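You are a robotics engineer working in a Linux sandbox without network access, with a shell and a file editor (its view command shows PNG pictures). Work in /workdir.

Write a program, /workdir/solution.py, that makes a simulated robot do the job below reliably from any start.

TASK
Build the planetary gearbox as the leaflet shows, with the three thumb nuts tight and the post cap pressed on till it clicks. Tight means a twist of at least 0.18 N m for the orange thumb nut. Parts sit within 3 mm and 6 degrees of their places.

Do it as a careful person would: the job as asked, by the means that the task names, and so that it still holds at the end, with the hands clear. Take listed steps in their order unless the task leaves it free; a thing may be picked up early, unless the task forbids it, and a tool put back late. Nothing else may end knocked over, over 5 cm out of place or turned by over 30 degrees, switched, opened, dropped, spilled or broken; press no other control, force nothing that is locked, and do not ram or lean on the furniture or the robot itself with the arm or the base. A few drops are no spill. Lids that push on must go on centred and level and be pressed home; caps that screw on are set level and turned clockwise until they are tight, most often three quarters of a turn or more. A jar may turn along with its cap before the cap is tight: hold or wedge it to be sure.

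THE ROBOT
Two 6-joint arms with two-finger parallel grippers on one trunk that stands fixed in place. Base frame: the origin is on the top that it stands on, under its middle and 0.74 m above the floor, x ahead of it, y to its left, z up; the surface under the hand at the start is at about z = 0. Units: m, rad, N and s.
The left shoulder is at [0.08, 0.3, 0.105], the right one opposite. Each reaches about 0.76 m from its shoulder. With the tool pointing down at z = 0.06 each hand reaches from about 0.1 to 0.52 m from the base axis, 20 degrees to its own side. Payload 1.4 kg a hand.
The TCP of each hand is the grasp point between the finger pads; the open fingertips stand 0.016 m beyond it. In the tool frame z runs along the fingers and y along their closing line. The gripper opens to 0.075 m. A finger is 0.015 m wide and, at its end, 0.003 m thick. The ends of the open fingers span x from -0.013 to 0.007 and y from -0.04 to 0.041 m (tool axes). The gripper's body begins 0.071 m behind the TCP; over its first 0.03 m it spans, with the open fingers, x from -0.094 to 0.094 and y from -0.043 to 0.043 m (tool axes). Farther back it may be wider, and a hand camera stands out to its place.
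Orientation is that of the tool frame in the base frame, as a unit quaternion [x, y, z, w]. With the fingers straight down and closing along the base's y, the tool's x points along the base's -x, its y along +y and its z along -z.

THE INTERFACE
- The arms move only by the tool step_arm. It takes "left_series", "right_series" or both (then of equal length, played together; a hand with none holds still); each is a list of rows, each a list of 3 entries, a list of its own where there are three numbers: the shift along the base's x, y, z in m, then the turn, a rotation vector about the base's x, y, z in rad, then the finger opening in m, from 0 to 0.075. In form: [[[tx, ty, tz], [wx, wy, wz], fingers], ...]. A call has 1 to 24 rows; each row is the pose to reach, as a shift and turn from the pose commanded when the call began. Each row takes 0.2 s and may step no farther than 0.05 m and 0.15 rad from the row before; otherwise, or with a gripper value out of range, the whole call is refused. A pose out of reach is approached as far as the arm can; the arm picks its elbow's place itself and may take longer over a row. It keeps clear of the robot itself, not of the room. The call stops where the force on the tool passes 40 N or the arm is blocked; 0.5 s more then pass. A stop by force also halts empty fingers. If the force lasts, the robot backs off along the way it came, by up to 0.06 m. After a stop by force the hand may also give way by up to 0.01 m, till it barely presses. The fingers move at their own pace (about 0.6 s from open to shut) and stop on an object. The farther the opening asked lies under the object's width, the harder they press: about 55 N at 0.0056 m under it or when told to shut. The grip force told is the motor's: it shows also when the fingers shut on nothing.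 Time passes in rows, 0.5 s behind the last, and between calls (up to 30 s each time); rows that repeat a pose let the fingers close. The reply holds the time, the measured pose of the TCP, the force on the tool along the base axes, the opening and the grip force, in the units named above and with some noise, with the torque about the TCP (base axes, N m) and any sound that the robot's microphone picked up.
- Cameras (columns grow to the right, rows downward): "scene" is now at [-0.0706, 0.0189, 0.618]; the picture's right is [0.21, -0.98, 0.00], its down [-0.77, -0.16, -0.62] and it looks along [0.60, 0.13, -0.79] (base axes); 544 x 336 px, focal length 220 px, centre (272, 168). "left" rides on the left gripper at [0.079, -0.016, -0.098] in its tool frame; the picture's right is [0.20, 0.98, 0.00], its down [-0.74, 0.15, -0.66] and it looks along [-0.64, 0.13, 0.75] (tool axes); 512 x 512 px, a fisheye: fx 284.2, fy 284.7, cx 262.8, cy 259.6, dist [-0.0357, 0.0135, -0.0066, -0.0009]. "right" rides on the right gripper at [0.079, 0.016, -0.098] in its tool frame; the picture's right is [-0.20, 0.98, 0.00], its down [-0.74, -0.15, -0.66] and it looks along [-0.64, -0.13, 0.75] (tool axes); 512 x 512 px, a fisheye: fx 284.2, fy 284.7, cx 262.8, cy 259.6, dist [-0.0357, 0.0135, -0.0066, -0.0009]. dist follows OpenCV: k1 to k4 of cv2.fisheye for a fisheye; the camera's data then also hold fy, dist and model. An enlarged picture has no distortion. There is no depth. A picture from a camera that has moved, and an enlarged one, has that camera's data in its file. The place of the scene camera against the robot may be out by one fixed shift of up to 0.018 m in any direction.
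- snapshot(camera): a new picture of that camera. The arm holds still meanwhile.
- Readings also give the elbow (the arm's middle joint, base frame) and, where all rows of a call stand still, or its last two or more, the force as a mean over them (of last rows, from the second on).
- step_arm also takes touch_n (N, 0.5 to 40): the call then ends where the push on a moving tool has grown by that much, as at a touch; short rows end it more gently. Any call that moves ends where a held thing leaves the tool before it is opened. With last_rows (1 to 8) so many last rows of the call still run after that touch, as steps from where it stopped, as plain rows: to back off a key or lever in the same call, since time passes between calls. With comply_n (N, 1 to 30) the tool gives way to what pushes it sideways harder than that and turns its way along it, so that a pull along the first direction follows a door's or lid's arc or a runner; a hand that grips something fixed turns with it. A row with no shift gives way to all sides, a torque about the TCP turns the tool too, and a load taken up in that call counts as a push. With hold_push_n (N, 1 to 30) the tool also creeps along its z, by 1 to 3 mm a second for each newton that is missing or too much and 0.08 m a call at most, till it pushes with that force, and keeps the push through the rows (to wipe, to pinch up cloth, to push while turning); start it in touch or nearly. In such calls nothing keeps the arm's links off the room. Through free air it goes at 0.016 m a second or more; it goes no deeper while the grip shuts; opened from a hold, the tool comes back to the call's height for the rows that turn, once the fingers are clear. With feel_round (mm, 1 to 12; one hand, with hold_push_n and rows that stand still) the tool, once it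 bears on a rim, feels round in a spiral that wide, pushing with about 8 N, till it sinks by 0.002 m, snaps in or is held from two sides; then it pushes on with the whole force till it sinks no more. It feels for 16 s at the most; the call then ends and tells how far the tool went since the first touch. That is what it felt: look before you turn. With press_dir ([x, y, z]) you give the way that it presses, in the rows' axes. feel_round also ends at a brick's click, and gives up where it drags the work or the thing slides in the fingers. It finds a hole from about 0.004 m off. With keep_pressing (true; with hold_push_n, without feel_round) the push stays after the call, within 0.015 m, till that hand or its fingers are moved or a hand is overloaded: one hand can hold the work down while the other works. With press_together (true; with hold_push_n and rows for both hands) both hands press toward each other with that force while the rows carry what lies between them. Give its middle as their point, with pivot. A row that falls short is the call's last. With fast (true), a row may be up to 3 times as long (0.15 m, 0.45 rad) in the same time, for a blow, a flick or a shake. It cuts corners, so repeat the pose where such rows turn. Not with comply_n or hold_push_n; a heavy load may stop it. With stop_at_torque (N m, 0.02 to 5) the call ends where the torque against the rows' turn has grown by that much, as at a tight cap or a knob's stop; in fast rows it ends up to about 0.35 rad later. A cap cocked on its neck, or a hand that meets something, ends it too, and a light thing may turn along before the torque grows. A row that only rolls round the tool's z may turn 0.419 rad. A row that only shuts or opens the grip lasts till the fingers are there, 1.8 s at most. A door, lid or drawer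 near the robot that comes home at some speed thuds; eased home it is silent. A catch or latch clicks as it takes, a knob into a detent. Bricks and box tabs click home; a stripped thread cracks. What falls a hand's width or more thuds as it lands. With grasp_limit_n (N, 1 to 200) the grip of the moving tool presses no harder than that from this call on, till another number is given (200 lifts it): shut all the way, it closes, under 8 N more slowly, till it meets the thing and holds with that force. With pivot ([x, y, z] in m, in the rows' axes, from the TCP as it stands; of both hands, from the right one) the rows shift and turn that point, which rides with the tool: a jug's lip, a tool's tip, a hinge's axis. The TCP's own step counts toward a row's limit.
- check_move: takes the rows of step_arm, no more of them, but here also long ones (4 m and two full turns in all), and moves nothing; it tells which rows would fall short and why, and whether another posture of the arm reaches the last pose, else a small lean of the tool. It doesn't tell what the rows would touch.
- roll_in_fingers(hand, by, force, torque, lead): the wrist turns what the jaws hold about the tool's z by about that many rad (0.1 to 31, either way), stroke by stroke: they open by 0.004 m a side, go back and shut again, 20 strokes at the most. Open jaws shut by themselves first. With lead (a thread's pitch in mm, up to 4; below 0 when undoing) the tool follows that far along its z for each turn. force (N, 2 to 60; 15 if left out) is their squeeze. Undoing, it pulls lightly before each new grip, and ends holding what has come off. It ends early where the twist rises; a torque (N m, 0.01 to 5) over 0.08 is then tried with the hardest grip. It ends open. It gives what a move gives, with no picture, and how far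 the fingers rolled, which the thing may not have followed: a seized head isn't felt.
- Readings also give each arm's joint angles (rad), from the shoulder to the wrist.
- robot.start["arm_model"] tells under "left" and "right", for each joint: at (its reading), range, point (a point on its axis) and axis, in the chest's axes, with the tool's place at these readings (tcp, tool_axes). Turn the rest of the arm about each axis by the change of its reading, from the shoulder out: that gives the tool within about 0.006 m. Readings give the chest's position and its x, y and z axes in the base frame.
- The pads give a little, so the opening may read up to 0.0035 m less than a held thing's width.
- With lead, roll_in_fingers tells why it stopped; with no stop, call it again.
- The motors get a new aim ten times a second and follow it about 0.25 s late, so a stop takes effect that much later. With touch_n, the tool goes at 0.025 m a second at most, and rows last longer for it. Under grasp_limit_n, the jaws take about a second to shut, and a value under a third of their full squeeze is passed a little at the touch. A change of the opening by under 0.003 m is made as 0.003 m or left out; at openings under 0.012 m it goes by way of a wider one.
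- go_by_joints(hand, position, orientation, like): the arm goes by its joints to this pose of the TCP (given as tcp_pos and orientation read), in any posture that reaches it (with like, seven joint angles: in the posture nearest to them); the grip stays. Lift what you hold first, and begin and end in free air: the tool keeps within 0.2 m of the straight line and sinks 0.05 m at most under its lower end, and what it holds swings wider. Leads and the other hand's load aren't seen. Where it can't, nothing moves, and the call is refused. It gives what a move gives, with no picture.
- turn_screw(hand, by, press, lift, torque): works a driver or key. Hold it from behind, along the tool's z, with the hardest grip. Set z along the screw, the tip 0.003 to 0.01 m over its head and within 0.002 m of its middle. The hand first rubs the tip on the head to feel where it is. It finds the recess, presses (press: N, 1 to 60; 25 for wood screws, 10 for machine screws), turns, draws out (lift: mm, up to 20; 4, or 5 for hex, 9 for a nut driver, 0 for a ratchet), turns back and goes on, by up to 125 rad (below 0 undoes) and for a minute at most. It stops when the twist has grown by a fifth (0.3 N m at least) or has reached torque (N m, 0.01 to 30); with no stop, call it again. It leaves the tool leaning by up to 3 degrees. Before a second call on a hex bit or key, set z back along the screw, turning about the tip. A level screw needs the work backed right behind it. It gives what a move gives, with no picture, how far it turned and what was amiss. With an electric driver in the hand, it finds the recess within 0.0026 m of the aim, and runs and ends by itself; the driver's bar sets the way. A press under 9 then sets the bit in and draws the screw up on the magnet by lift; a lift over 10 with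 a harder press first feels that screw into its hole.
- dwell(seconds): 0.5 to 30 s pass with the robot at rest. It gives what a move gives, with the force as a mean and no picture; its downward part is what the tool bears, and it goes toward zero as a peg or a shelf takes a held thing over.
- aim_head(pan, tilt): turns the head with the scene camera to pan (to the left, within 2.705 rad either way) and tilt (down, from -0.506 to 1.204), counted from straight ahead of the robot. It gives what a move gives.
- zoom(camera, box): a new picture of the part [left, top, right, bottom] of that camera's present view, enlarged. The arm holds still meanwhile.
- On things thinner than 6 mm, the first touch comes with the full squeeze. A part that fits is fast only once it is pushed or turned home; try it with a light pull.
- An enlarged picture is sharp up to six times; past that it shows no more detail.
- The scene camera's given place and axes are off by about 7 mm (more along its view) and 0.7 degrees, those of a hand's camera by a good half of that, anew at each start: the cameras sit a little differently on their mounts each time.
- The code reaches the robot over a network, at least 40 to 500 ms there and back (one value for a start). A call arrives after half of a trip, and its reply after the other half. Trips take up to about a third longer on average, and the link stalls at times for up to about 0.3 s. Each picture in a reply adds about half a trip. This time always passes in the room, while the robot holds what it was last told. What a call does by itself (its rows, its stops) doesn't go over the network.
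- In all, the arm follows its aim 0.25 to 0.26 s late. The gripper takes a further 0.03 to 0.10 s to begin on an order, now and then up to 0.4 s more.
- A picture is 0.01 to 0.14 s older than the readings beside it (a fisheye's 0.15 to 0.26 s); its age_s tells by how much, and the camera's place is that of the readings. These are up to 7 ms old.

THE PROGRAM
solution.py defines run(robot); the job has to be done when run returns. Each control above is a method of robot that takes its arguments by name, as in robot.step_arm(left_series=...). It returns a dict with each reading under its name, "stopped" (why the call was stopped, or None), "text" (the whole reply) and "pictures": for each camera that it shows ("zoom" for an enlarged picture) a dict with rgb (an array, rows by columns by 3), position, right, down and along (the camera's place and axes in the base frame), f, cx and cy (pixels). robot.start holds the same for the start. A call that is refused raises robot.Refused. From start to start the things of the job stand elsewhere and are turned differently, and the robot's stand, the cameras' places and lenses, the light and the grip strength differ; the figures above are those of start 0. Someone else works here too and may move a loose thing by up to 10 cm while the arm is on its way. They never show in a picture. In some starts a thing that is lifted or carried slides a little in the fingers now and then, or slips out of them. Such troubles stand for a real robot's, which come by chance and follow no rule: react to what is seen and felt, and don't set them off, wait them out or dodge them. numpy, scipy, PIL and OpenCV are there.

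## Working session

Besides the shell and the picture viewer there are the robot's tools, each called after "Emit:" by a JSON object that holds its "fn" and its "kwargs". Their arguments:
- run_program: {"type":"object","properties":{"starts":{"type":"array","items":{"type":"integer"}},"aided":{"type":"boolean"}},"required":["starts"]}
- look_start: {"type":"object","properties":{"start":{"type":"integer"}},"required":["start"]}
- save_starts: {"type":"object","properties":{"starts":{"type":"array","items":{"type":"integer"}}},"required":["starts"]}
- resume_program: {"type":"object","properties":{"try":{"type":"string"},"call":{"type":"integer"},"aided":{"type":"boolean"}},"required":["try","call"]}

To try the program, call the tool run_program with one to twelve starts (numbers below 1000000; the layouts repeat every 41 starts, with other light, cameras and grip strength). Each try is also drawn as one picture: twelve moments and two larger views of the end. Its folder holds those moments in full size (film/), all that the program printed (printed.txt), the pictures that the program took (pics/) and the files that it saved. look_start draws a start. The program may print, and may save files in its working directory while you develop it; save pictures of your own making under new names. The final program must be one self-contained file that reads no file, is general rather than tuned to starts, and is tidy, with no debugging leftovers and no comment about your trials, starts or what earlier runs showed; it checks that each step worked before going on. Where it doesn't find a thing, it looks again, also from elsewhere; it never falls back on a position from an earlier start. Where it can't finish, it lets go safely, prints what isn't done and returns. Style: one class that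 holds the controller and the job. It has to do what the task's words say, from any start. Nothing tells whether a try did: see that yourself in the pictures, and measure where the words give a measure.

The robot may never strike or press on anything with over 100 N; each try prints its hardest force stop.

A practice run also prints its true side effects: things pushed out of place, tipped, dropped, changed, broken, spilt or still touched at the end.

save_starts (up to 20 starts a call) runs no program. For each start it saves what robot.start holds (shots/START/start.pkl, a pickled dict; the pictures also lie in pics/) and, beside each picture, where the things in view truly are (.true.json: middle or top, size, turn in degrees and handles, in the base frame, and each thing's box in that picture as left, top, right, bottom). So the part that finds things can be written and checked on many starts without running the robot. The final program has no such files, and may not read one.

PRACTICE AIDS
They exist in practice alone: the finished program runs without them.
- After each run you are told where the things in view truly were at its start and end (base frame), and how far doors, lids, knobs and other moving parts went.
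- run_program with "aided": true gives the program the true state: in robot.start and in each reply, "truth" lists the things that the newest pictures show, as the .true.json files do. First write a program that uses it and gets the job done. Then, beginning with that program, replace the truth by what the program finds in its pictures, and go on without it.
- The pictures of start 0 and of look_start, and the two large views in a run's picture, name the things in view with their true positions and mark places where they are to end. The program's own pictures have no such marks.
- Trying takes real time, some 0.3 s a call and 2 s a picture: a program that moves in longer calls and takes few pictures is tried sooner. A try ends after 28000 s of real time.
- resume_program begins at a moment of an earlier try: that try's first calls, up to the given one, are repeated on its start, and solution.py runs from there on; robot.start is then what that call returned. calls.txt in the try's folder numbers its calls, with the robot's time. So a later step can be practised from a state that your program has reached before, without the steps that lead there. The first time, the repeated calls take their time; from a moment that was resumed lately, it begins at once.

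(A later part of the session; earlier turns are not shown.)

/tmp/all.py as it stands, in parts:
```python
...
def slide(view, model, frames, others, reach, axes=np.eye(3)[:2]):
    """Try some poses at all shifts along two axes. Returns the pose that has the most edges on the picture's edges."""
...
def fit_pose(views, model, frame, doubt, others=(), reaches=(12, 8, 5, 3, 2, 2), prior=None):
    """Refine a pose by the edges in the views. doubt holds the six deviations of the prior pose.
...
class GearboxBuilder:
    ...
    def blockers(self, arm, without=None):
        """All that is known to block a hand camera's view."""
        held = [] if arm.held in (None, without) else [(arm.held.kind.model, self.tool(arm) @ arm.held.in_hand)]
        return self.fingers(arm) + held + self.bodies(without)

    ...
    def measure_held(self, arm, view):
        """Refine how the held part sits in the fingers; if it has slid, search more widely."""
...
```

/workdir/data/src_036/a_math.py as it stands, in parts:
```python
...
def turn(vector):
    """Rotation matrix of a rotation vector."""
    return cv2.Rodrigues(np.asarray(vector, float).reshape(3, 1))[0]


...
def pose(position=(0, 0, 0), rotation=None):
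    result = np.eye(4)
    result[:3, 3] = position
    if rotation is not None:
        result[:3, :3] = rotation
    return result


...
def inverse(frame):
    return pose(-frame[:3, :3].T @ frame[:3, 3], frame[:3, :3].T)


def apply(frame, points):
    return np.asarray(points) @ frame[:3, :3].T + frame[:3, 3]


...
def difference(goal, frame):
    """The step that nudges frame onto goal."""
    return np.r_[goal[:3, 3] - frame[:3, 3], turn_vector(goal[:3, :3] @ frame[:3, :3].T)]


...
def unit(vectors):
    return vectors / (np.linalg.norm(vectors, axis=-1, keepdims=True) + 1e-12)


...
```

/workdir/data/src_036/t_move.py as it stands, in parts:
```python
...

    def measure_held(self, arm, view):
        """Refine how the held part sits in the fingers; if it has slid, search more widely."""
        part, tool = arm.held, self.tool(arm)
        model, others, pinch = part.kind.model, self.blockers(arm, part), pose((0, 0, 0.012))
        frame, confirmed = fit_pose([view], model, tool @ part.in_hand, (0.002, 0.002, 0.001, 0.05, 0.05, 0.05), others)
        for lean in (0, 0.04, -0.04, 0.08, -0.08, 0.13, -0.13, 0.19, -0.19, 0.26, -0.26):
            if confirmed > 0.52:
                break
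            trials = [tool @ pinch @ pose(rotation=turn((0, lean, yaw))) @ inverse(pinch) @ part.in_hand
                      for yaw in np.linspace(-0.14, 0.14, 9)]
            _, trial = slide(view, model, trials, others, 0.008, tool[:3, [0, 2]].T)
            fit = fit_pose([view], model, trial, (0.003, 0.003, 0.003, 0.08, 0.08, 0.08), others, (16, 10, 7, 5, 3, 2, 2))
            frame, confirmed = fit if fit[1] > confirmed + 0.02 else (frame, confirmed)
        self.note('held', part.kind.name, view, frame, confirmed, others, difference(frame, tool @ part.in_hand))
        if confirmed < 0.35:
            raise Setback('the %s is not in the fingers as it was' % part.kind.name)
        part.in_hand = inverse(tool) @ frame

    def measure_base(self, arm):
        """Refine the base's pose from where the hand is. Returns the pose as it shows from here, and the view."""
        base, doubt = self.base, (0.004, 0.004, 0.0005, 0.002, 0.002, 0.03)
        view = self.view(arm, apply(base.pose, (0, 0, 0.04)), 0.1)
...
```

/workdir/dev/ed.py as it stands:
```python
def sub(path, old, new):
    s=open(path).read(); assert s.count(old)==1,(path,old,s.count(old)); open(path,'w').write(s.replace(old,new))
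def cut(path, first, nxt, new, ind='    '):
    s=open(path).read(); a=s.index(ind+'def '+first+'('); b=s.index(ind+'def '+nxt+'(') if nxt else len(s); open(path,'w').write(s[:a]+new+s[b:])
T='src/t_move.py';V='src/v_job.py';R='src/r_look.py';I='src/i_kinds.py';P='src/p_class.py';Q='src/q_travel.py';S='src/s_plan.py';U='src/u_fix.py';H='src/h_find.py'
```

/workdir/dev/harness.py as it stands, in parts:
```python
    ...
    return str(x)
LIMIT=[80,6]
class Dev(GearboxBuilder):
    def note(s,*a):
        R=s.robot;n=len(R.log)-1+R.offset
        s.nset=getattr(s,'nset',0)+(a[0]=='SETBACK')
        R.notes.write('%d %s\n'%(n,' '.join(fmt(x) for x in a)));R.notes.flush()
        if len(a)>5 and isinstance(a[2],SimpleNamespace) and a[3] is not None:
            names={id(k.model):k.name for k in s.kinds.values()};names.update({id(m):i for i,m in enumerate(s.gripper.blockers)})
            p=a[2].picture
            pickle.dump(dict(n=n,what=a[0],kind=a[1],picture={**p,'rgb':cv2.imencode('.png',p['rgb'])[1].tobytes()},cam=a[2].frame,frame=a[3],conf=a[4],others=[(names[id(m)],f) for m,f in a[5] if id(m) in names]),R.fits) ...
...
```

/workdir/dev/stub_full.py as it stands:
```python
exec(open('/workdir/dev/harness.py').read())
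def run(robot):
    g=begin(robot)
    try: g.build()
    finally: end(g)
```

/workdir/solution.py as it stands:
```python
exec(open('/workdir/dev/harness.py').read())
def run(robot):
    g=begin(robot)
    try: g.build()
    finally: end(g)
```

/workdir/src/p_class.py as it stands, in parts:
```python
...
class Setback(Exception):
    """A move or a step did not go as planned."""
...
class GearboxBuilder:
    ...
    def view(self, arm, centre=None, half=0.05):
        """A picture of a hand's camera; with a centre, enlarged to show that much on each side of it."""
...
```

```bash
cd /workdir && cat src/s_plan.py src/u_fix.py src/v_job.py
```

```text
    # ------------------------------------------------------------ choosing grips

    def strain(self, arm, tool, opening, land, lift, least, guarded=True):
        """How awkward it is to bring the opened hand straight down by lift to a pose; infinite if it cannot be done."""
        postures = [angles_for(arm.shape, raised(tool, height), 0.05) for height in (0, lift)]
        if postures[0] is None or postures[1] is None:
            return np.inf
        points = apply(tool, hand_points(self.gripper, opening))
        room = room_in(land, points)
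        if room < least or np.min(points[:, 2] - 0.1 * np.linalg.norm(points - tool[:3, 3], axis=1)) < -3.5 * MM:
            return np.inf
        outer, own = np.min([self.gaps(arm, angles) for angles in postures], 0)
        if outer < 0.004 or own < (-0.025 if guarded else GUARD_ZONE):
            return np.inf
        joints = min(joint_room(arm.shape, angles) for angles in postures)
        tried = sum(np.linalg.norm(difference(tool, other) * (40, 40, 40, 3, 3, 3)) < 1 for other in self.spoilt)
        shortfalls = np.clip([1 - room / (least + 3 * MM), 1 - outer / 0.035, 0.5 - own / 0.07, 1 - joints / 0.2], 0, 1)
        strain = 2.5 * np.sum(shortfalls ** 2) + 0.15 * abs(postures[0][5]) + 0.4 * abs(postures[0][4]) + 2 * tried
        return strain + (self.guard_strain(arm, tool, postures[1], opening) if own < GUARD_ZONE else 0)

    def guard_strain(self, arm, tool, above, opening):
        """Ask whether the robot lets the hand come down to a pose near its body, and with how much play."""
        shifts = [np.r_[polar(play, way), -play / 2, 0, 0, 0] for play in (3 * MM, 7 * MM) for way in AROUND[::4]]
        around = [angles_for(arm.shape, nudged(tool, shift), 0.0) for shift in shifts]
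        outside = with_wrist_at(arm.shape, above, max(0.26, wrist_place(arm.shape, above)[0]), 0.33)
        if outside is None or any(angles is None for angles in around):
            return np.inf
        barred = self.barred(arm, [*np.linspace(arm.aim, outside, 6)[1:], above, *around], opening)
        return np.inf if barred[5:12].any() else 1.5 * barred[12:].any()

    def pick_strains(self, arm, part, frame, wanted=None):
        """The strain of each grip on a part that stands in this pose."""
        land = relief(self.bodies(part) + self.fixtures() + [(part.kind.model, frame)], frame[:3, 3], 0.2, MM)
        return np.array([np.inf if wanted is not None and not wanted[number] else
                         self.strain(arm, frame @ grip.tool, grip.width + PICK_SLACK, land, PICK_LIFT, 2.5 * MM) + grip.cost
                         for number, grip in enumerate(part.kind.grips)])

    def seat_strains(self, arm, kind, seats):
        """The strain of each grip (rows) at some copies of a seat (columns)."""
        land, known = relief(self.bodies(self.threaded), seats[0][:3, 3], 0.2, MM), {}
        strains = np.zeros((len(kind.grips), len(seats)))
        for column, frame in enumerate(seats):
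            for row, grip in enumerate(kind.grips):
                tool = frame @ grip.tool
                key = tuple(np.rint(tool[:3].ravel() * 2000).astype(int))
                if key not in known:
                    known[key] = self.strain(arm, tool, grip.width + RELEASE_SLACK, land, CLEAR_HEIGHT - frame[2, 3], MM)
                strains[row, column] = known[key]
        return strains

    def moves_aside(self, part, grips):
        """Ways to take a part from where it is hard to get at, only to put it down again."""
        land = relief(self.bodies() + self.fixtures(), part.pose[:3, 3], 0.2, MM)
        return [(self.strain(arm, part.pose @ grip.tool, opening_for(grip, PICK_SLACK), land, PICK_LIFT, 2 * MM) + grip.cost
                 + hurdle(arm), arm, grip, None) for arm in self.arms.values() for grip in grips]

    def moves_to_seat(self, part, seat):
        """Ways to take a standing part to its seat; if these are awkward, also to a free spot first."""
        kind, arms, options = part.kind, list(self.arms.values()), []
        picks = [self.pick_strains(arm, part, part.pose) for arm in arms]
        seats = [self.seat_strains(arm, kind, copies(kind, seat)) for arm in arms]
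        for arm, pick, seating in zip(arms, picks, seats):
            row, column = np.unravel_index(np.argmin(pick[:, None] + seating), seating.shape)
            options.append((pick[row] + seating[row, column] + hurdle(arm), arm, kind.grips[row], copies(kind, seat)[column]))
        if min(option[0] for option in options) > AWKWARD and np.min(picks) < np.inf:
            for frame in self.free_spots(part):
                onward = min(np.min(self.pick_strains(arm, part, frame, seating.min(1) < np.inf) + seating.min(1))
                             + hurdle(arm) for arm, seating in zip(arms, seats))
                for arm, pick in zip(arms, picks) if onward < np.inf else ():
                    strains = pick + self.pick_strains(arm, part, frame, pick < np.inf)
                    options.append((0.6 * strains.min() + hurdle(arm) + onward + RELAY_STRAIN, arm,
                                    kind.grips[np.argmin(strains)], frame))
        return options + (self.moves_aside(part, sweeping_grips(kind)) if np.min(picks) > AWKWARD else [])

    def plan_move(self, part, seat):
        """An arm, a grip and a goal for a part: its seat, a spot on the mat, or None for wherever it can be put down."""
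        if tilt_of(part.pose) > 0.1:
            options = self.moves_aside(part, righting_grips(part.kind, part.pose, self.gripper))
        else:
            options = self.moves_to_seat(part, seat)
        strain, arm, grip, goal = min(options, key=lambda option: option[0])
        self.note('plan', part.kind.name, arm.side, strain, goal, part.pose, part.pose @ grip.tool, grip.aside)
        if strain == np.inf:
            raise Setback('no hand can take the %s to its place' % part.kind.name)
        return arm, grip, goal

    def resting_place(self, arm):
        """A free pose on the mat, as near upright as the hand can bring it, in which to let go of the held part."""
        part, land = arm.held, relief(self.bodies() + self.fixtures(), (0.3, 0.15), 0.6, 3 * MM)
        spots = [spot @ upright(0, 0, 0, yaw) for spot in self.free_spots(part, 24) for yaw in AROUND[::3]]
        axis = part.in_hand[1, :3] * np.copysign(1, -part.in_hand[0, 2])
        for lean in np.arange(0, 3, 0.07):
            leaning = pose(rotation=turn(lean * axis))
            leaning = raised(leaning, -lowest(part.kind.model, leaning))
            if tilt_of(leaning @ inverse(part.in_hand)) < 2.25:
                continue
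            frames = [spot @ leaning for spot in spots]
            strains = [self.strain(arm, frame @ inverse(part.in_hand), arm.width + 0.009, land, PICK_LIFT, 5 * MM, False)
                       + lean * abs(frame[:2, 2] @ unit((frame[:3, 3] - arm.shape.foot)[:2])) for frame in frames]
            if min(strains, default=np.inf) < 2.5:
                self.note('resting place', part.kind.name, lean, min(strains), frames[np.argmin(strains)])
                return frames[np.argmin(strains)]
        raise Setback('there is no place to put the %s down' % part.kind.name)

    def free_spots(self, part, count=16):
        """Some poses on the mat in which a part stands clear of all else."""
        mat, land = self.mat, relief(self.bodies(part) + self.fixtures(), (0.3, 0.15), 0.6, 3 * MM)
        frames = [upright(self.random.uniform(max(mat.near - 0.03, 0.15), mat.far - 0.06),
                          self.random.uniform(mat.right + 0.04, mat.left - 0.06), 0, self.random.uniform(0, FULL))
                  for _ in range(600)]
        rooms = [min(room_in(land, apply(frame, part.kind.dots[::9]) * (1, 1, 0)), 0.03) for frame in frames]
        merits = [room - 0.04 * abs(apart(frame, self.base.pose) - 0.16) - 0.03 * apart(frame, part.pose)
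                  for room, frame in zip(rooms, frames)]
        return [frames[number] for number in np.argsort(merits)[::-1][:4 * count:4] if rooms[number] > 0.008]

    # ------------------------------------------------------------ the nuts

    def stroke_plan(self, nut):
        """The arm, the grip and the first and last heading of the longest clockwise stroke that there is at a nut."""
        land, best = relief(self.bodies(), nut[:3, 3], 0.2, MM), (0.3, None)
        headings = np.arange(72) * FULL / 36
        for arm, tilt in product(self.ready_arms(), TILTS[:5]):
            grip, first, roll = make_grip((0, 0), 0, 25.5, 5, 0, tilt), None, 0
            tools = [nut @ upright(0, 0, 0, heading) @ grip.tool for heading in headings[:36]]
            free = [self.strain(arm, tool, grip.width + STROKE_SLACK, land, NUT_LIFT, 3 * MM) < np.inf for tool in tools]
            for heading, tool, can in zip(headings, tools * 2, free * 2):
                if not can:
                    first = None
                    continue
                if first is None or abs(self.posture(arm, tool)[5] - roll) > 1:
                    first = heading
                roll = self.posture(arm, tool)[5]
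                merit = (heading - first) * (1 - 0.8 * tilt) * (0.8 if self.parked(arm) else 1)
                best = max(best, (merit, (arm, grip, heading, first)), key=lambda option: option[0])
        if best[1] is None:
            raise Setback('no hand can turn at the nut')
        return best[1]

    def wind(self, arm, nut, grip, first, last, pace):
        """Turn the hand about a nut's axis from one heading to another. Returns the twist that it then exerts."""
        def posture_at(share):
            return self.posture(arm, nut @ upright(0, 0, 0, first + share * (last - first)) @ grip.tool)

        return self.follow(arm, self.paced(arm, posture_at, pace))[arm.side + '_moment'][2]

    def grip_nut(self, arm, part, grip, heading):
        """Look where the nut is by now, and shut the fingers on it. Returns its pose at its seat."""
        self.rest()
        base, _ = self.measure_base(arm)
        nut = upright(*apply(base, part.seat[:3, 3])[:2], NUT_SEAT)
        for _ in range(4):
            self.creep(arm, nut @ upright(0, 0, 0, heading) @ grip.tool, 0.7)
            if apart(self.tool(arm), arm.goal) < 1.3 * MM:
                break
        self.note('at nut', difference(self.tool(arm), arm.goal))
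        self.allow_for_sag(arm)
        self.set_fingers(arm, 0.0)
        if abs(arm.width - grip.width) > 0.005:
            raise Setback('the nut is not on its stud')
        return nut

    def turn_nut(self, arm, nut, grip, first, last):
        """One stroke: at one go while much of the thread is left, then in steps that get small as the twist rises.

        Returns the heading at which the stroke ended, and whether the nut is tight."""
        heading = first
        while heading > last + 0.05:
            twists = np.array([twist for _, twist in self.strokes])
            twists -= np.clip(np.median(twists[:10]), 0.02, 0.1)
            wound = np.cumsum([step for step, _ in self.strokes])
            if np.sum(twists[-3:] > TIGHT_TWIST) >= 2 or twists[-6:].mean() > 0.75 * TIGHT_TWIST:
                return heading, True
            step = 0.1 if np.any(twists[wound > wound[-1] - 0.45] > SEAT_TWIST) else 0.4
            step = min(max(step, FULL * (THREAD / PITCH - 1) - wound[-1]), heading - last)
            self.strokes.append([step, 0.05])
            self.strokes[-1][1] = self.wind(arm, nut, grip, heading, heading - step, min(5 * step, WIND_PACE))
            self.note('turn', wound[-1], step, self.strokes[-1][1], difference(self.tool(arm), arm.goal))
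            heading -= step
        return heading, False

    def tighten(self, part):
        """Run a nut down its thread stroke by stroke, until it is tight."""
        nut = upright(*part.pose[:2, 3], NUT_SEAT)
        arm, grip, first, last = self.stroke_plan(nut)
        self.note('stroke', arm.side, first, last, grip.cost)
        tool = nut @ upright(0, 0, 0, first) @ grip.tool
        self.travel(arm, self.posture(arm, raised(tool, NUT_LIFT)))
        self.set_fingers(arm, grip.width + STROKE_SLACK)
        self.glide(arm, tool)
        self.strokes += [[0.0, 0.05]] * 3
        for _ in range(int(1.5 * FULL * THREAD / PITCH / (first - last)) + 2):
            nut = self.grip_nut(arm, part, grip, first)
            heading, tight = self.turn_nut(arm, nut, grip, first, last)
            self.relax(arm)
            self.set_fingers(arm, grip.width + STROKE_SLACK)
            self.wind(arm, nut, grip, heading, first, WIND_PACE)
            if tight:
                return self.glide(arm, raised(arm.goal, NUT_LIFT))
        raise Setback('the nut does not get tight')

    # ------------------------------------------------------------ the job

    def hover_over(self, kind, frame):
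        """Bring an open hand over a place on the base, as if to take a part from there. Returns the arm and the grip."""
        land = relief(self.bodies(self.threaded) + [(kind.model, frame)], frame[:3, 3], 0.2, MM)
        lift = max(CLEAR_HEIGHT - frame[2, 3], 0.02)
        options = [(self.strain(arm, frame @ grip.tool, grip.width + REGRIP_SLACK, land, lift, MM) + grip.cost
                    + self.parked(arm), arm, grip) for arm in self.ready_arms() for grip in kind.grips]
        strain, arm, grip = min(options, key=lambda option: option[0])
        if strain == np.inf:
            raise Setback('no hand reaches the place of the %s' % kind.name)
        self.spoilt.append(frame @ grip.tool)
        self.travel(arm, self.posture(arm, raised(frame @ grip.tool, lift)))
        return arm, grip

    def look_at_pin(self, arm, kind, seat, entry):
        """The likeliest pose on the base of a part that is on its pin, and how well the picture confirms it."""
        self.set_fingers(arm, OPEN)
        self.rest()
        base, wide = self.measure_base(arm)
        best, play = (None, 0.0), 3 if kind.name == 'crank' else 1
        doubt = (0.0005 * play, 0.0005 * play, 0.004, 0.02 * play, 0.02 * play, 0.1)
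        for heights in (np.unique([0, kind.standoff]), np.arange(0, entry - seat[2, 3], 0.007)):
            view = self.view(arm, apply(base @ seat, (kind.height / 2 + np.mean(heights)) * UP),
                             max(0.04, kind.radius + 0.015) + np.ptp(heights) / 3)
            if kind.name == 'planet':
                self.measure_swing(arm, [wide, view], base, 'carrier')
            others = self.blockers(arm, self.threaded)
            for height, lean in product(heights, kind.leans):
                trials = [base @ raised(self.present_seat(kind, seat), height) @ trial @ lean for trial in kind.trials]
                _, frame = slide(view, kind.model, trials, others, 0.004, np.array([UP, 0.2 * view.frame[:3, 0]]))
                fit = fit_pose([view], kind.model, frame, doubt, others, (8, 5, 3, 2, 2))
                best = max(best, fit, key=lambda option: option[1])
            self.note('on pin', kind.name, view, *best, others, difference(best[0], base @ seat))
            if best[1] > 0.5:
                break
        return inverse(base) @ best[0], best[1]

    def find_on_pin(self, kind, seat, entry):
        """Look from above for a part on its pin, in doubt from several sides. Returns it, or None."""
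        above = raised(self.base.pose @ seat, CLEAR_HEIGHT - seat[2, 3] + 0.02)
        looks = [self.look_at_pin(arm, kind, seat, entry) for arm in self.ready_arms()
                 if apart(self.tool(arm), above) < kind.radius + 0.02]
        while len(looks) < 2 + (self.lost_at is None) and not any(confirmed > 0.5 for _, confirmed in looks):
            looks.append(self.look_at_pin(self.hover_over(kind, self.base.pose @ seat)[0], kind, seat, entry))
        frame, confirmed = max(looks, key=lambda look: look[1])
        if confirmed < (0.36 if self.lost_at is None else 0.48):
            return None
        return SimpleNamespace(kind=kind, pose=self.base.pose @ frame, seat=frame, in_hand=None)

    def insist(self, kind, done):
        """Search until done() holds, twice over if need be."""
        if not (self.search(done, self.lost_at) or self.search(done)):
            raise Failure('the %s is not to be found' % kind.name)

    def fetch(self, kind, seat):
        """Pick up a part so that it can go to its seat. Returns the arm and the part's pose on the base."""
        for _ in range(8):
            self.insist(kind, lambda: any(part.kind is kind for part in self.loose))
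            part = min((part for part in self.loose if part.kind is kind),
                       key=lambda part: apart(part.pose, self.base.pose) - tilt_of(part.pose))
            arm, grip, goal = self.plan_move(part, self.base.pose @ seat)
            if arm.tint is None:
                self.prepare(arm)
                continue
            self.pick(arm, part, grip)
            if goal is not None and goal[2, 3] > MM:
                return arm, inverse(self.base.pose) @ goal
            self.put_down(arm, self.resting_place(arm) if goal is None else goal)
        raise Setback('the %s could not be taken in a good grip' % kind.name)

    def press_home(self, part, seat):
        """Take hold of a part that is on its pin, and bring it down and round to its place."""
        seat = copy_like(part.kind, self.present_seat(part.kind, seat), part.seat)
        part.seat = upright(*part.seat[:3, 3], yaw_of(part.seat))
        self.move_base(self.base.pose)
        arm, grip = self.hover_over(part.kind, part.pose)
        self.take_hold(arm, part, grip, REGRIP_SLACK)
        self.threaded = None
        self.leave_on_pin(arm, self.base.pose @ upright(*seat[:3, 3], yaw_of(part.seat)) @ inverse(part.in_hand), seat)

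    def back_off(self):
        """After a setback: draw the working hand up, find the base if it is gone, and stand what is held on the table."""
        working = [arm for arm in self.ready_arms() if not self.parked(arm)]
        for arm in working:
            if arm.held is None and arm.opening == 0:
                self.set_fingers(arm, min(arm.width + RELEASE_SLACK, OPEN))
            near = self.base is None or apart(self.tool(arm), self.base.pose) < 0.18
            with suppress(Setback):
                self.glide(arm, raised(self.tool(arm), max(0.01, (0.135 if near else 0.07) - self.tool(arm)[2, 3])))
        self.insist(self.kinds['base'], lambda: self.base is not None)
        for arm in working:
            if arm.held is not None:
                self.put_down(arm, self.resting_place(arm))
            self.set_fingers(arm, OPEN)
            self.rest()
            self.look_round(arm, self.tool(arm)[:3, 3] * (1, 1, 0), 0.2)

    def mount(self, name, place, height, entry):
        """One step of the leaflet, until the part is seen at its seat and is fast where it has to be."""
        kind, seat, entry = self.kinds[name], upright(*np.multiply(place, MM), height * MM), entry * MM
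        self.spoilt, self.strokes, self.clicks = [], [], 0
        upset = touched = tightened = False
        retouches = 0
        for _ in range(20):
            try:
                if upset:
                    self.back_off()
                    upset = False
                if touched and (self.threaded is not None or self.lacking(kind) > 0):
                    self.threaded = self.find_on_pin(kind, seat, entry)
                    self.insist(kind, lambda: self.lacking(kind) <= 0)
                part = self.threaded
                if part is None:
                    arm, goal = self.fetch(kind, seat)
                    touched = True
                    self.insert(arm, goal, entry)
                    continue
                rise = part.seat[2, 3] - seat[2, 3] - SHOULDER * np.sin(tilt_of(part.seat)) - 2 * MM
                askew = name in DRIVERS and abs(wrapped(yaw_of(part.seat), kind.period)) > 0.065
                if rise > kind.standoff or (retouches < 2 and (askew or (name == 'cap' and not self.clicks))):
                    retouches += 1
                    self.press_home(part, seat)
                elif name == 'nut' and (rise > 0 or not tightened):
                    self.tighten(part)
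                    tightened = True
                else:
                    part.seat = upright(*self.present_seat(kind, seat)[:3, 3], yaw_of(part.seat))
                    self.mounted.append(part)
                    self.move_base(self.base.pose)
                    self.base.kind.colours = self.base.kind.colours + kind.colours
                    self.threaded = self.lost_at = None
                    return
            except Setback as setback:
                print(setback)
                self.note('SETBACK', setback)
                upset, kind.rests = True, kind.rests[:1] + kind.falls
        raise Failure('the %s could not be mounted' % name)

    def survey(self):
        self.find_mat()
        self.prepare(self.arms['left'])
        self.search(lambda: all(self.lacking(kind) <= 0 for kind in self.kinds.values()))
        self.insist(self.kinds['base'], lambda: self.base is not None)

    def build(self):
        """The whole job. The hands end parked, and what is not done is printed."""
        try:
            if self.base is None:
                self.survey()
            for step in STEPS[len(self.mounted):]:
                self.mount(*step)
            print('The gearbox is built.')
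        except (Setback, Failure) as failure:
            print('Stopped because %s. Not done: %s.' % (failure, ', '.join(step[0] for step in STEPS[len(self.mounted):])))
            with suppress(Setback, Failure):
                self.back_off()
        for arm in self.ready_arms():
            with suppress(Setback):
                self.park(arm)
```

```bash
cd /workdir && cat src/d_fit.py src/i_kinds.py; cat /tmp/h2.py | head -60
```

```text
# ---------------------------------------------------------------- fitting a model to pictures
# A view is a picture with the pose of its camera; a body is a model with a pose.

def make_view(picture, frame):
    shades = np.sqrt(picture['rgb'].astype(np.float32) + 8)
    red, green, blue = cv2.split(shades)
    tones = cv2.merge([(red + green + blue) / 3, 1.3 * (red - green), 1.3 * ((red + green) / 2 - blue)])
    return SimpleNamespace(picture=picture, frame=frame, tones=tones, size=np.array(tones.shape[1::-1]), blurs={})


def blurred(view, sigma):
    if sigma not in view.blurs:
        view.blurs[sigma] = cv2.GaussianBlur(view.tones, (0, 0), sigma)
    return view.blurs[sigma]


def pixels_of(view, points):
    return project(view.picture, apply(inverse(view.frame), points))


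def in_view(view, points, margin=4):
    local = apply(inverse(view.frame), points)
    pixels = project(view.picture, local)
    return (local[..., 2] > 0.02) & np.all((pixels > margin) & (pixels < view.size - margin), -1)


def unhidden(view, points, bodies):
    free = np.ones(len(points), bool)
    for model, frame in bodies:
        back = inverse(frame)
        free[free] = ~hidden_by(model, apply(back, points[free]), apply(back, view.frame[:3, 3]))
    return free


def visible_edges(view, model, frame, others=(), most=900):
    """Indices of the model's edge samples that show in the view, and which of them lie on its outline."""
    sight = apply(inverse(frame), view.frame[:3, 3]) - model.points
    first, second = np.sum(model.first * sight, 1) > 0, np.sum(model.second * sight, 1) > 0
    index = np.flatnonzero((first != second) | (model.crease & first))
    index = index[in_view(view, apply(frame, model.points[index]))]
    index = index[np.linspace(0, len(index) - 1, min(len(index), 2 * most)).astype(int)]
    lifted = model.points[index] + 0.3 * MM * unit(model.first[index] + model.second[index])
    index = index[unhidden(view, apply(frame, lifted), [(model, frame), *others])]
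    index = index[np.linspace(0, len(index) - 1, min(len(index), most)).astype(int)]
    return index, first[index] != second[index]


def edge_lines(view, model, frame, index):
    """Points, pixels and unit normals in the picture of some edge samples."""
    points = apply(frame, model.points[index])
    pixels = pixels_of(view, points)
    along = unit(pixels_of(view, points + 0.1 * MM * model.along[index] @ frame[:3, :3].T) - pixels)
    return points, pixels, along[:, ::-1] * [1, -1]


def find_edges(view, pixels, normals, reach):
    """For each line, the offset along its normal to the likeliest edge within reach pixels, and its weight."""
    stride = max(1.0, reach / 6)
    image = blurred(view, round(0.8 * stride, 1))
    offsets = np.arange(-8, 9) * stride * 0.75
    across = pixels[:, None] + normals[:, None] * offsets[:, None]
    aside = normals[:, None, ::-1] * [1, -1] * 1.5 * stride
    profile = sum(sample(image, across + k * aside) for k in (-1, 0, 1)) / 3
    slope = np.linalg.norm(profile[:, 2:] - profile[:, :-2], axis=2)
    before, middle, after = slope[:, :-2], slope[:, 1:-1], slope[:, 2:]
    shift = 0.5 * (after - before) / np.maximum(2 * middle - before - after, 1e-6)
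    where = offsets[2:-2] + np.clip(shift, -0.5, 0.5) * stride * 0.75
    strength = ((middle >= before) & (middle > after)) * middle ** 2 / (middle ** 2 + 0.35 ** 2)
    best = np.argmax(strength * np.exp(-2 * (where / reach) ** 2), 1)
    rows = np.arange(len(pixels))
    return where[rows, best], strength[rows, best]


def slide(view, model, frames, others, reach, axes=np.eye(3)[:2]):
    """Try some poses at all shifts along two axes. Returns the pose that has the most edges on the picture's edges."""
    steps = np.arange(-reach, reach + 1e-6, max(0.6 * MM, reach / 20))
    shifts = np.stack(np.meshgrid(steps, steps), -1).reshape(-1, 2) @ axes
    middle = apply(frames[0], model.points.mean(0))
    moves = pixels_of(view, middle + shifts) - pixels_of(view, middle)
    sigma = round(float(np.clip(0.45 * np.linalg.norm(moves[1] - moves[0]), 1, 4)), 1)
    x, y = (cv2.Sobel(blurred(view, sigma), -1, *order) * sigma / 4 for order in ((1, 0), (0, 1)))
    xx, xy, yy = (x * x).sum(2), (x * y).sum(2), (y * y).sum(2)
    field = cv2.merge([xx - yy, 2 * xy]) / (xx + yy + 0.3 ** 2)[..., None]
    best = (-np.inf, frames[0])
    for frame in frames:
        index, _ = visible_edges(view, model, frame, others, 260)
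        if len(index) >= 10:
            _, pixels, normals = edge_lines(view, model, frame, index)
            doubled = polar(1, 2 * np.arctan2(normals[:, 1], normals[:, 0]))
            scores = np.einsum('spk,pk->s', sample(field, pixels + moves[:, None]), doubled) / (len(index) + 20)
            best = max(best, (scores.max(), pose(shifts[np.argmax(scores)]) @ frame), key=lambda option: option[0])
    return best


def fit_pose(views, model, frame, doubt, others=(), reaches=(12, 8, 5, 3, 2, 2), prior=None):
    """Refine a pose by the edges in the views. doubt holds the six deviations of the prior pose.

    Returns the pose and the share of the model's edges that the pictures confirm."""
    prior = frame if prior is None else prior
    firmness = 1 / np.maximum(np.asarray(doubt, float), 1e-6) ** 2
    confirmed = 0.0
    for stage, reach in enumerate(reaches):
        if stage % 2 == 0:
            chosen = [visible_edges(view, model, frame, others) for view in views]
        for _ in range(2):
            matrix, vector = np.diag(firmness), firmness * difference(prior, frame)
            hits = []
            for view, (index, outline) in zip(views, chosen):
                if len(index) < 10:
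                    continue
                points, pixels, normals = edge_lines(view, model, frame, index)
                offset, strength = find_edges(view, pixels, normals, reach)
                slopes = np.stack([np.sum((pixels_of(view, points + 1e-5 * axis) - pixels) * normals, 1) / 1e-5
                                   for axis in np.eye(3)], 1)
                jacobian = np.c_[slopes, np.cross(points - frame[:3, 3], slopes)]
                weight = strength * np.where(outline, 1, 0.6) / (1 + (offset / (0.35 * reach)) ** 2) ** 2
                weight = weight * 0.4 / reach ** 2
                matrix = matrix + jacobian.T @ (jacobian * weight[:, None])
                vector = vector + jacobian.T @ (weight * offset)
                hits.append(strength * (np.abs(offset) < 1.5))
            frame = nudged(frame, np.linalg.solve(matrix, vector))
            confirmed = np.concatenate(hits).mean() if hits else 0.0
    return frame, confirmed



# ---------------------------------------------------------------- the kinds of parts and the leaflet's steps

AROUND, BOTH_WAYS = np.arange(24) * FULL / 24, (0, np.pi)
GEARS, DRIVERS = ('planet', 'sun'), ('sun', 'crank')
PICK_SLACK, REGRIP_SLACK, RELEASE_SLACK, SWEEP = 0.012, 0.007, 0.005, 0.015
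SHOULDER = 0.0117  # The crank may tip over the sun's shoulder until the cap holds it down.
TILTS, RIGHTING_TILTS = (0.15, 0.0, 0.3, 0.45, 0.6, 0.78, -0.15, -0.3), (0.78, 0.62, 0.4, 0.15, -0.15, -0.4, -0.56)
# How a fallen part can lie: its tilt and the bearing of the side that is down, in degrees.
FALLEN = {'bearing': [(90, 0)], 'carrier': [(100.5, 90)], 'planet': [(90, 15), (118.4, 15), (180, 0)],
          'sun': [(100, 0), (98.4, 30), (98.4, 60)], 'nut': [(39.3, 0), (90, 0), (180, 0)],
          'crank': [(90, 76.8), (90, 283.2), (150, 172), (150, 188)], 'cap': [(90, 0), (180, 0)]}
# Where a fallen part is taken: a point and the width there, in mm.
WAISTS = {'bearing': ((0, 0, 4.5), 30), 'carrier': ((0, -28, 5), 16), 'planet': ((0, 0, 8.5), 33.3),
          'sun': ((0, 0, 30), 23), 'nut': ((0, 0, 10.7), 25.5), 'crank': ((35, 0, 25), 15), 'cap': ((0, 0, 8), 20)}
# Name, place on the base, height of the seat and height at which the part meets its pin; in mm.
STEPS = [('bearing', (0, 0), 10, POST_TOP), ('carrier', (0, 0), 19, POST_TOP), ('ring', (0, 0), 10, STUD_TOP),
         *[('planet', pin, 26.5, 19 + PIN_TOP) for pin in PINS], ('sun', (0, 0), 26.5, POST_TOP),
         ('cover', (0, 0), 58, STUD_TOP), *[('nut', stud, 66, STUD_TOP) for stud in STUDS],
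         ('crank', (0, 0), 67.5, 76.5), ('cap', (0, 0), 79, POST_TOP)]


def grip_places():
    """For each kind: the spot between the pads, the hand's heading, the width, the fingertips' height and a cost."""
    def round_grips(width, floor):
        return [((0, 0), yaw, width, floor, 0) for yaw in AROUND]

    def across_arms(radius, phase, cost):
        return [(polar(radius, arm), arm + way, 16, 1.3, cost) for arm in THIRDS + phase for way in BOTH_WAYS]

    return {
        'base': [], 'bearing': round_grips(30, 1.5), 'planet': round_grips(18, 15.5), 'sun': round_grips(23, 29),
        'nut': round_grips(25.5, 5.5), 'cap': round_grips(20, 3), 'cover': across_arms(32, 0, 0),
        'carrier': [(polar(-12, arm), arm + np.pi / 2 + way, 52, 1.3, 0) for arm in THIRDS for way in BOTH_WAYS]
        + across_arms(20, np.pi, 0.8),
        'ring': [(stud, at + way + yaw + np.pi / 2, 16.9, 31.5, 0.8 * abs(yaw)) for stud, at in zip(STUDS, THIRDS)
                 for way in BOTH_WAYS for yaw in np.linspace(-0.75, 0.75, 7)],
        'crank': [((0, 0), yaw + way, 31, 1.5, 0.3 * abs(yaw)) for yaw in np.linspace(-0.6, 0.6, 7) for way in BOTH_WAYS]}


def make_grip(spot, yaw, width, floor, cost, tilt):
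    """A grip, with the tool's pose in the part's frame."""
    rotation, pinch = hand_pose((0, 0, 0), yaw, tilt)[:3, :3], np.array([0.5 + 5 * tilt, 0, 12])
    height = floor + 3.5 * np.cos(tilt) + ((7 if tilt > 0 else -4.5) - pinch[0]) * np.sin(tilt)
    return SimpleNamespace(tool=pose((np.r_[spot, height] - rotation @ pinch) * MM, rotation), width=width * MM,
                           aside=0.0, cost=cost + 1.5 * abs(tilt - TILTS[0]) + 2 * max(-tilt, 0))


def opening_for(grip, slack):
    return grip.width + 2 * abs(grip.aside) + slack


def sweeping_grips(kind):
    """Grips that begin off to one side, so that one finger sweeps the part to the middle as the hand shuts."""
    grips = [SimpleNamespace(tool=grip.tool @ pose((0, aside, 0)), width=grip.width, aside=aside, cost=grip.cost + 2.5)
             for grip in kind.grips for aside in (-SWEEP, SWEEP)]
    return [grip for grip in grips if opening_for(grip, PICK_SLACK) <= OPEN]


def righting_grips(kind, frame, gripper):
    """Grips on a fallen part whose closing line is level and square to the part's axis."""
    waist, width = WAISTS[kind.name]
    *spot, height = apply(frame, np.multiply(waist, MM)) / MM
    yaws = np.arctan2(frame[1, 2], frame[0, 2]) + (np.array(BOTH_WAYS) if on_its_side(frame) else AROUND)
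    grips = [make_grip(spot, yaw, width, max(height - 7, 1.5), 0, tilt) for yaw in yaws for tilt in RIGHTING_TILTS]
    for grip in grips:
        grip.tool = inverse(frame) @ grip.tool
        grip.cost = 3 * abs(np.arctan2(-grip.tool[2, 0], -grip.tool[2, 2]) - 0.11)
    return [grip for grip in grips if not filled(kind.model, apply(grip.tool, hand_points(gripper, grip.width + 2 * MM))).any()]


def lowest(model, frame):
    return apply(frame, model.points)[:, 2].min()


def fallen_pose(model, tilt, bearing):
    """The pose of a part that lies like this, with its middle over the origin."""
    frame = pose(rotation=turn((0, np.radians(tilt), 0)) @ turn((0, 0, -np.radians(bearing))))
    return pose(-np.r_[apply(frame, model.skin.mean(0))[:2], lowest(model, frame)]) @ frame


def make_kinds():
    """What is known of each kind of part. Its outline repeats after one turn, and its details after another."""
    plain, third = ['plain', 'dark'], FULL / 3
    looks = {'base': (plain, 20, FULL / 4, FULL), 'bearing': (['red', *plain], 1, 0, 0),
             'carrier': (['yellow', 'plain'], 3, third, third), 'ring': (['blue'], 3, third, third),
             'planet': (plain, 7, 0, FULL / 12), 'sun': (['red'], 8, 0, FULL / 4), 'cover': (plain, 4, third, third),
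             'nut': (['orange'], 4, 0, 0), 'crank': (['green'], 3, FULL, FULL), 'cap': (['dark'], 7, 0, 0)}
    trials = {name: [upright(0, 0, 0, yaw) for yaw in np.linspace(-0.08, 0.08, 9)] for name in ('carrier', 'ring', 'cover', 'crank')}
    trials['base'] = [upright(0, 9 * MM, 0, yaw + less) @ upright(0, -9 * MM)
                      for yaw in AROUND[::6] for less in np.linspace(-0.06, 0.06, 7)]
    for name, count in (('planet', 6), ('sun', 18), ('nut', 5)):
        trials[name] = [upright(0, 0, 0, np.radians(5 * step)) for step in range(count)]
    leans = [upright(SHOULDER, 0) @ pose(rotation=turn((0, lean, 0))) @ upright(-SHOULDER, 0) for lean in (0, 0.1, 0.2, 0.3)]
    kinds, places = {}, grip_places()
    for name, shape in part_shapes().items():
        colours, thinnest, outline_period, period = looks[name]
        model = make_model(*shape)
        kinds[name] = SimpleNamespace(
            name=name, model=model, colours=colours, thinnest=thinnest * MM, outline_period=outline_period,
            period=period, trials=trials.get(name, [np.eye(4)]), dots=thinned(model.skin, 1.4 * MM),
            area=model.voxels.any(0).sum() * model.cell ** 2, height=model.points[:, 2].max(),
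            radius=np.linalg.norm(model.points[:, :2], axis=1).max(), pressed=name in ('bearing', 'cap'),
            standoff=THREAD * (name == 'nut'), wide=name in ('ring', 'cover'), leans=leans if name == 'crank' else leans[:1],
            grips=[make_grip(*place, tilt) for place in places[name] for tilt in TILTS], middle=model.skin.mean(0),
            rests=[np.eye(4)], falls=[fallen_pose(model, *way) for way in FALLEN.get(name, ())])
    return kinds


def copies(kind, frame):
    """The poses in which a part looks just as it does in this one."""
    yaws = np.arange(0, FULL - 0.01, kind.period) if kind.period else AROUND
    return [frame @ upright(0, 0, 0, yaw) for yaw in yaws]


def copy_like(kind, frame, other):
    """The copy of a pose that is turned most like another pose."""
    yaw = yaw_of(inverse(frame) @ other)
    return frame @ upright(0, 0, 0, yaw - wrapped(yaw, kind.period) if kind.period else yaw)


def raised(frame, height):
    return pose(height * UP) @ frame


def apart(frame, other):
    return np.linalg.norm(frame[:3, 3] - other[:3, 3])


PICK_LIFT, CLEAR_HEIGHT, RELAY_STRAIN, AWKWARD = 0.06, 0.108, 2.0, 3.5
STROKE_SLACK, NUT_SEAT, NUT_LIFT, THREAD, PITCH = 0.014, 0.066, 0.025, 0.006, 0.001
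SEAT_TWIST, TIGHT_TWIST, WIND_PACE, LIGHT_PUSH, FIRM_PUSH, GUARD_ZONE = 0.08, 0.28, 1.2, 9, 33, 0.05
exec(open('/workdir/dev/heldfit.py').read().split("if __name__")[0])
def new(view,kind,prior,others,tool):
    model,pinch=kind.model,tool@pose((0,0,0.012))
    doubt=(0.002,0.002,0.001,0.05,0.05,0.05)
    best=fit_pose([view],model,prior,doubt,others)
    axes=view.frame[:3,:2].T
    ray=unit(apply(prior,kind.middle)-view.frame[:3,3]);right=unit(np.cross(view.frame[:3,1],ray));axes=np.array([right,np.cross(ray,right)])
    used=0
    for lean in (0,0.04,-0.04,0.08,-0.08,0.13,-0.13,0.19,-0.19,0.26,-0.26):
        if best[1]>(0.52 if lean else 0.65): break
        trials=[pinch@pose(rotation=turn((0,lean,yaw)))@inverse(pinch)@prior for yaw in np.linspace(-0.14,0.14,9)]
        _,trial=slide(view,model,trials,others,0.008,axes)
        fit=fit_pose([view],model,trial,(0.003,0.003,0.002,0.08,0.08,0.08),others,(12,8,5,3,2,2),prior)
        best=fit if fit[1]>best[1]+0.01 else best;used+=1
    return *best,used
for r in records('03[46]_*'):
    if not r.first and r.conf>0.55 and abs(zerr(r,r.frame))<1.5: continue
    view,others=load(r)
    fing=[f for k,f in r.d['others'] if isinstance(k,int)];tool=fing[0].copy();tool[:3,3]=(fing[0][:3,3]+fing[1][:3,3])/2
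    a=new(view,r.kind,r.prior,others,tool)
    print(r.run,r.n,r.kind.name,'prior %.1f | old %.1f %.2f | new %.1f %.2f d%.1f'%(zerr(r,r.prior),zerr(r,r.frame),r.conf,zerr(r,a[0]),a[1],apart(a[0],r.frame)*1e3),'used',a[2],'tilt',r.truth['tilt'],'%.1f'%np.degrees(tilt_of(a[0])),'first' if r.first else '')
```

```bash
cd /workdir && python - <<'E'
exec(open('dev/ed.py').read())
cut(T,'measure_held','measure_base','''    def measure_held(self, arm, view):
        """Refine how the held part sits in the fingers; if it has slid, search more widely."""
        part, tool = arm.held, self.tool(arm)
        model, others = part.kind.model, self.blockers(arm, part)
        prior, pinch = tool @ part.in_hand, tool @ pose((0, 0, 0.012))
        frame, confirmed = fit_pose([view], model, prior, (0.002, 0.002, 0.001, 0.05, 0.05, 0.05), others)
        sight = unit(apply(prior, part.kind.middle) - view.frame[:3, 3])
        right = unit(np.cross(view.frame[:3, 1], sight))
        for lean in (0, 0.04, -0.04, 0.08, -0.08, 0.13, -0.13, 0.19, -0.19, 0.26, -0.26):
            if confirmed > (0.52 if lean else 0.65):
                break
            trials = [pinch @ pose(rotation=turn((0, lean, yaw))) @ inverse(pinch) @ prior for yaw in np.linspace(-0.14, 0.14, 9)]
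            _, trial = slide(view, model, trials, others, 0.008, np.array([right, np.cross(sight, right)]))
            fit = fit_pose([view], model, trial, (0.003, 0.003, 0.002, 0.08, 0.08, 0.08), others, prior=prior)
            frame, confirmed = fit if fit[1] > confirmed + 0.01 else (frame, confirmed)
        self.note('held', part.kind.name, view, frame, confirmed, others, difference(frame, prior))
        if confirmed < 0.35:
            raise Setback('the %s is not in the fingers as it was' % part.kind.name)
        part.in_hand = inverse(tool) @ frame

''')
E
sed -i 's/LIMIT=\[80,6\]/LIMIT=[100,6]/' dev/harness.py
cat dev/lib.py; head -30 src/a_math.py
```

```text
import sys,pickle,os
sys.path.insert(0,'/workdir/dev')
import glob
SRC=''.join(open(f).read() for f in sorted(glob.glob('/workdir/src/[a-y]_*.py')));BUILT='/tmp/built_%d.py'%os.getpid()
import linecache;linecache.cache[BUILT]=(len(SRC),None,SRC.splitlines(True),BUILT);exec(compile(SRC,BUILT,'exec'))
import re
from contextlib import suppress
from itertools import product
from types import SimpleNamespace

import cv2
import numpy as np
from scipy.optimize import least_squares
from scipy.spatial.transform import Rotation

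MM, FULL = 0.001, 2 * np.pi
UP = np.array([0.0, 0.0, 1.0])


# ---------------------------------------------------------------- poses and cameras

def turn(vector):
    """Rotation matrix of a rotation vector."""
    return cv2.Rodrigues(np.asarray(vector, float).reshape(3, 1))[0]


def turn_vector(matrix):
    return Rotation.from_matrix(matrix[:3, :3]).as_rotvec()


def pose(position=(0, 0, 0), rotation=None):
    result = np.eye(4)
    result[:3, 3] = position
    if rotation is not None:
        result[:3, :3] = rotation
```

```bash
cd /workdir && cp dev/stub_full.py solution.py && python -c "exec(open('dev/lib.py').read()); print('ok')" && rm -rf data/src_037 && cp -r src data/src_037 && df -h . | tail -1 && du -sh runs
```

```text
ok
/dev/vda        252G  7.1G   75G   9% /
5.3G	runs
```

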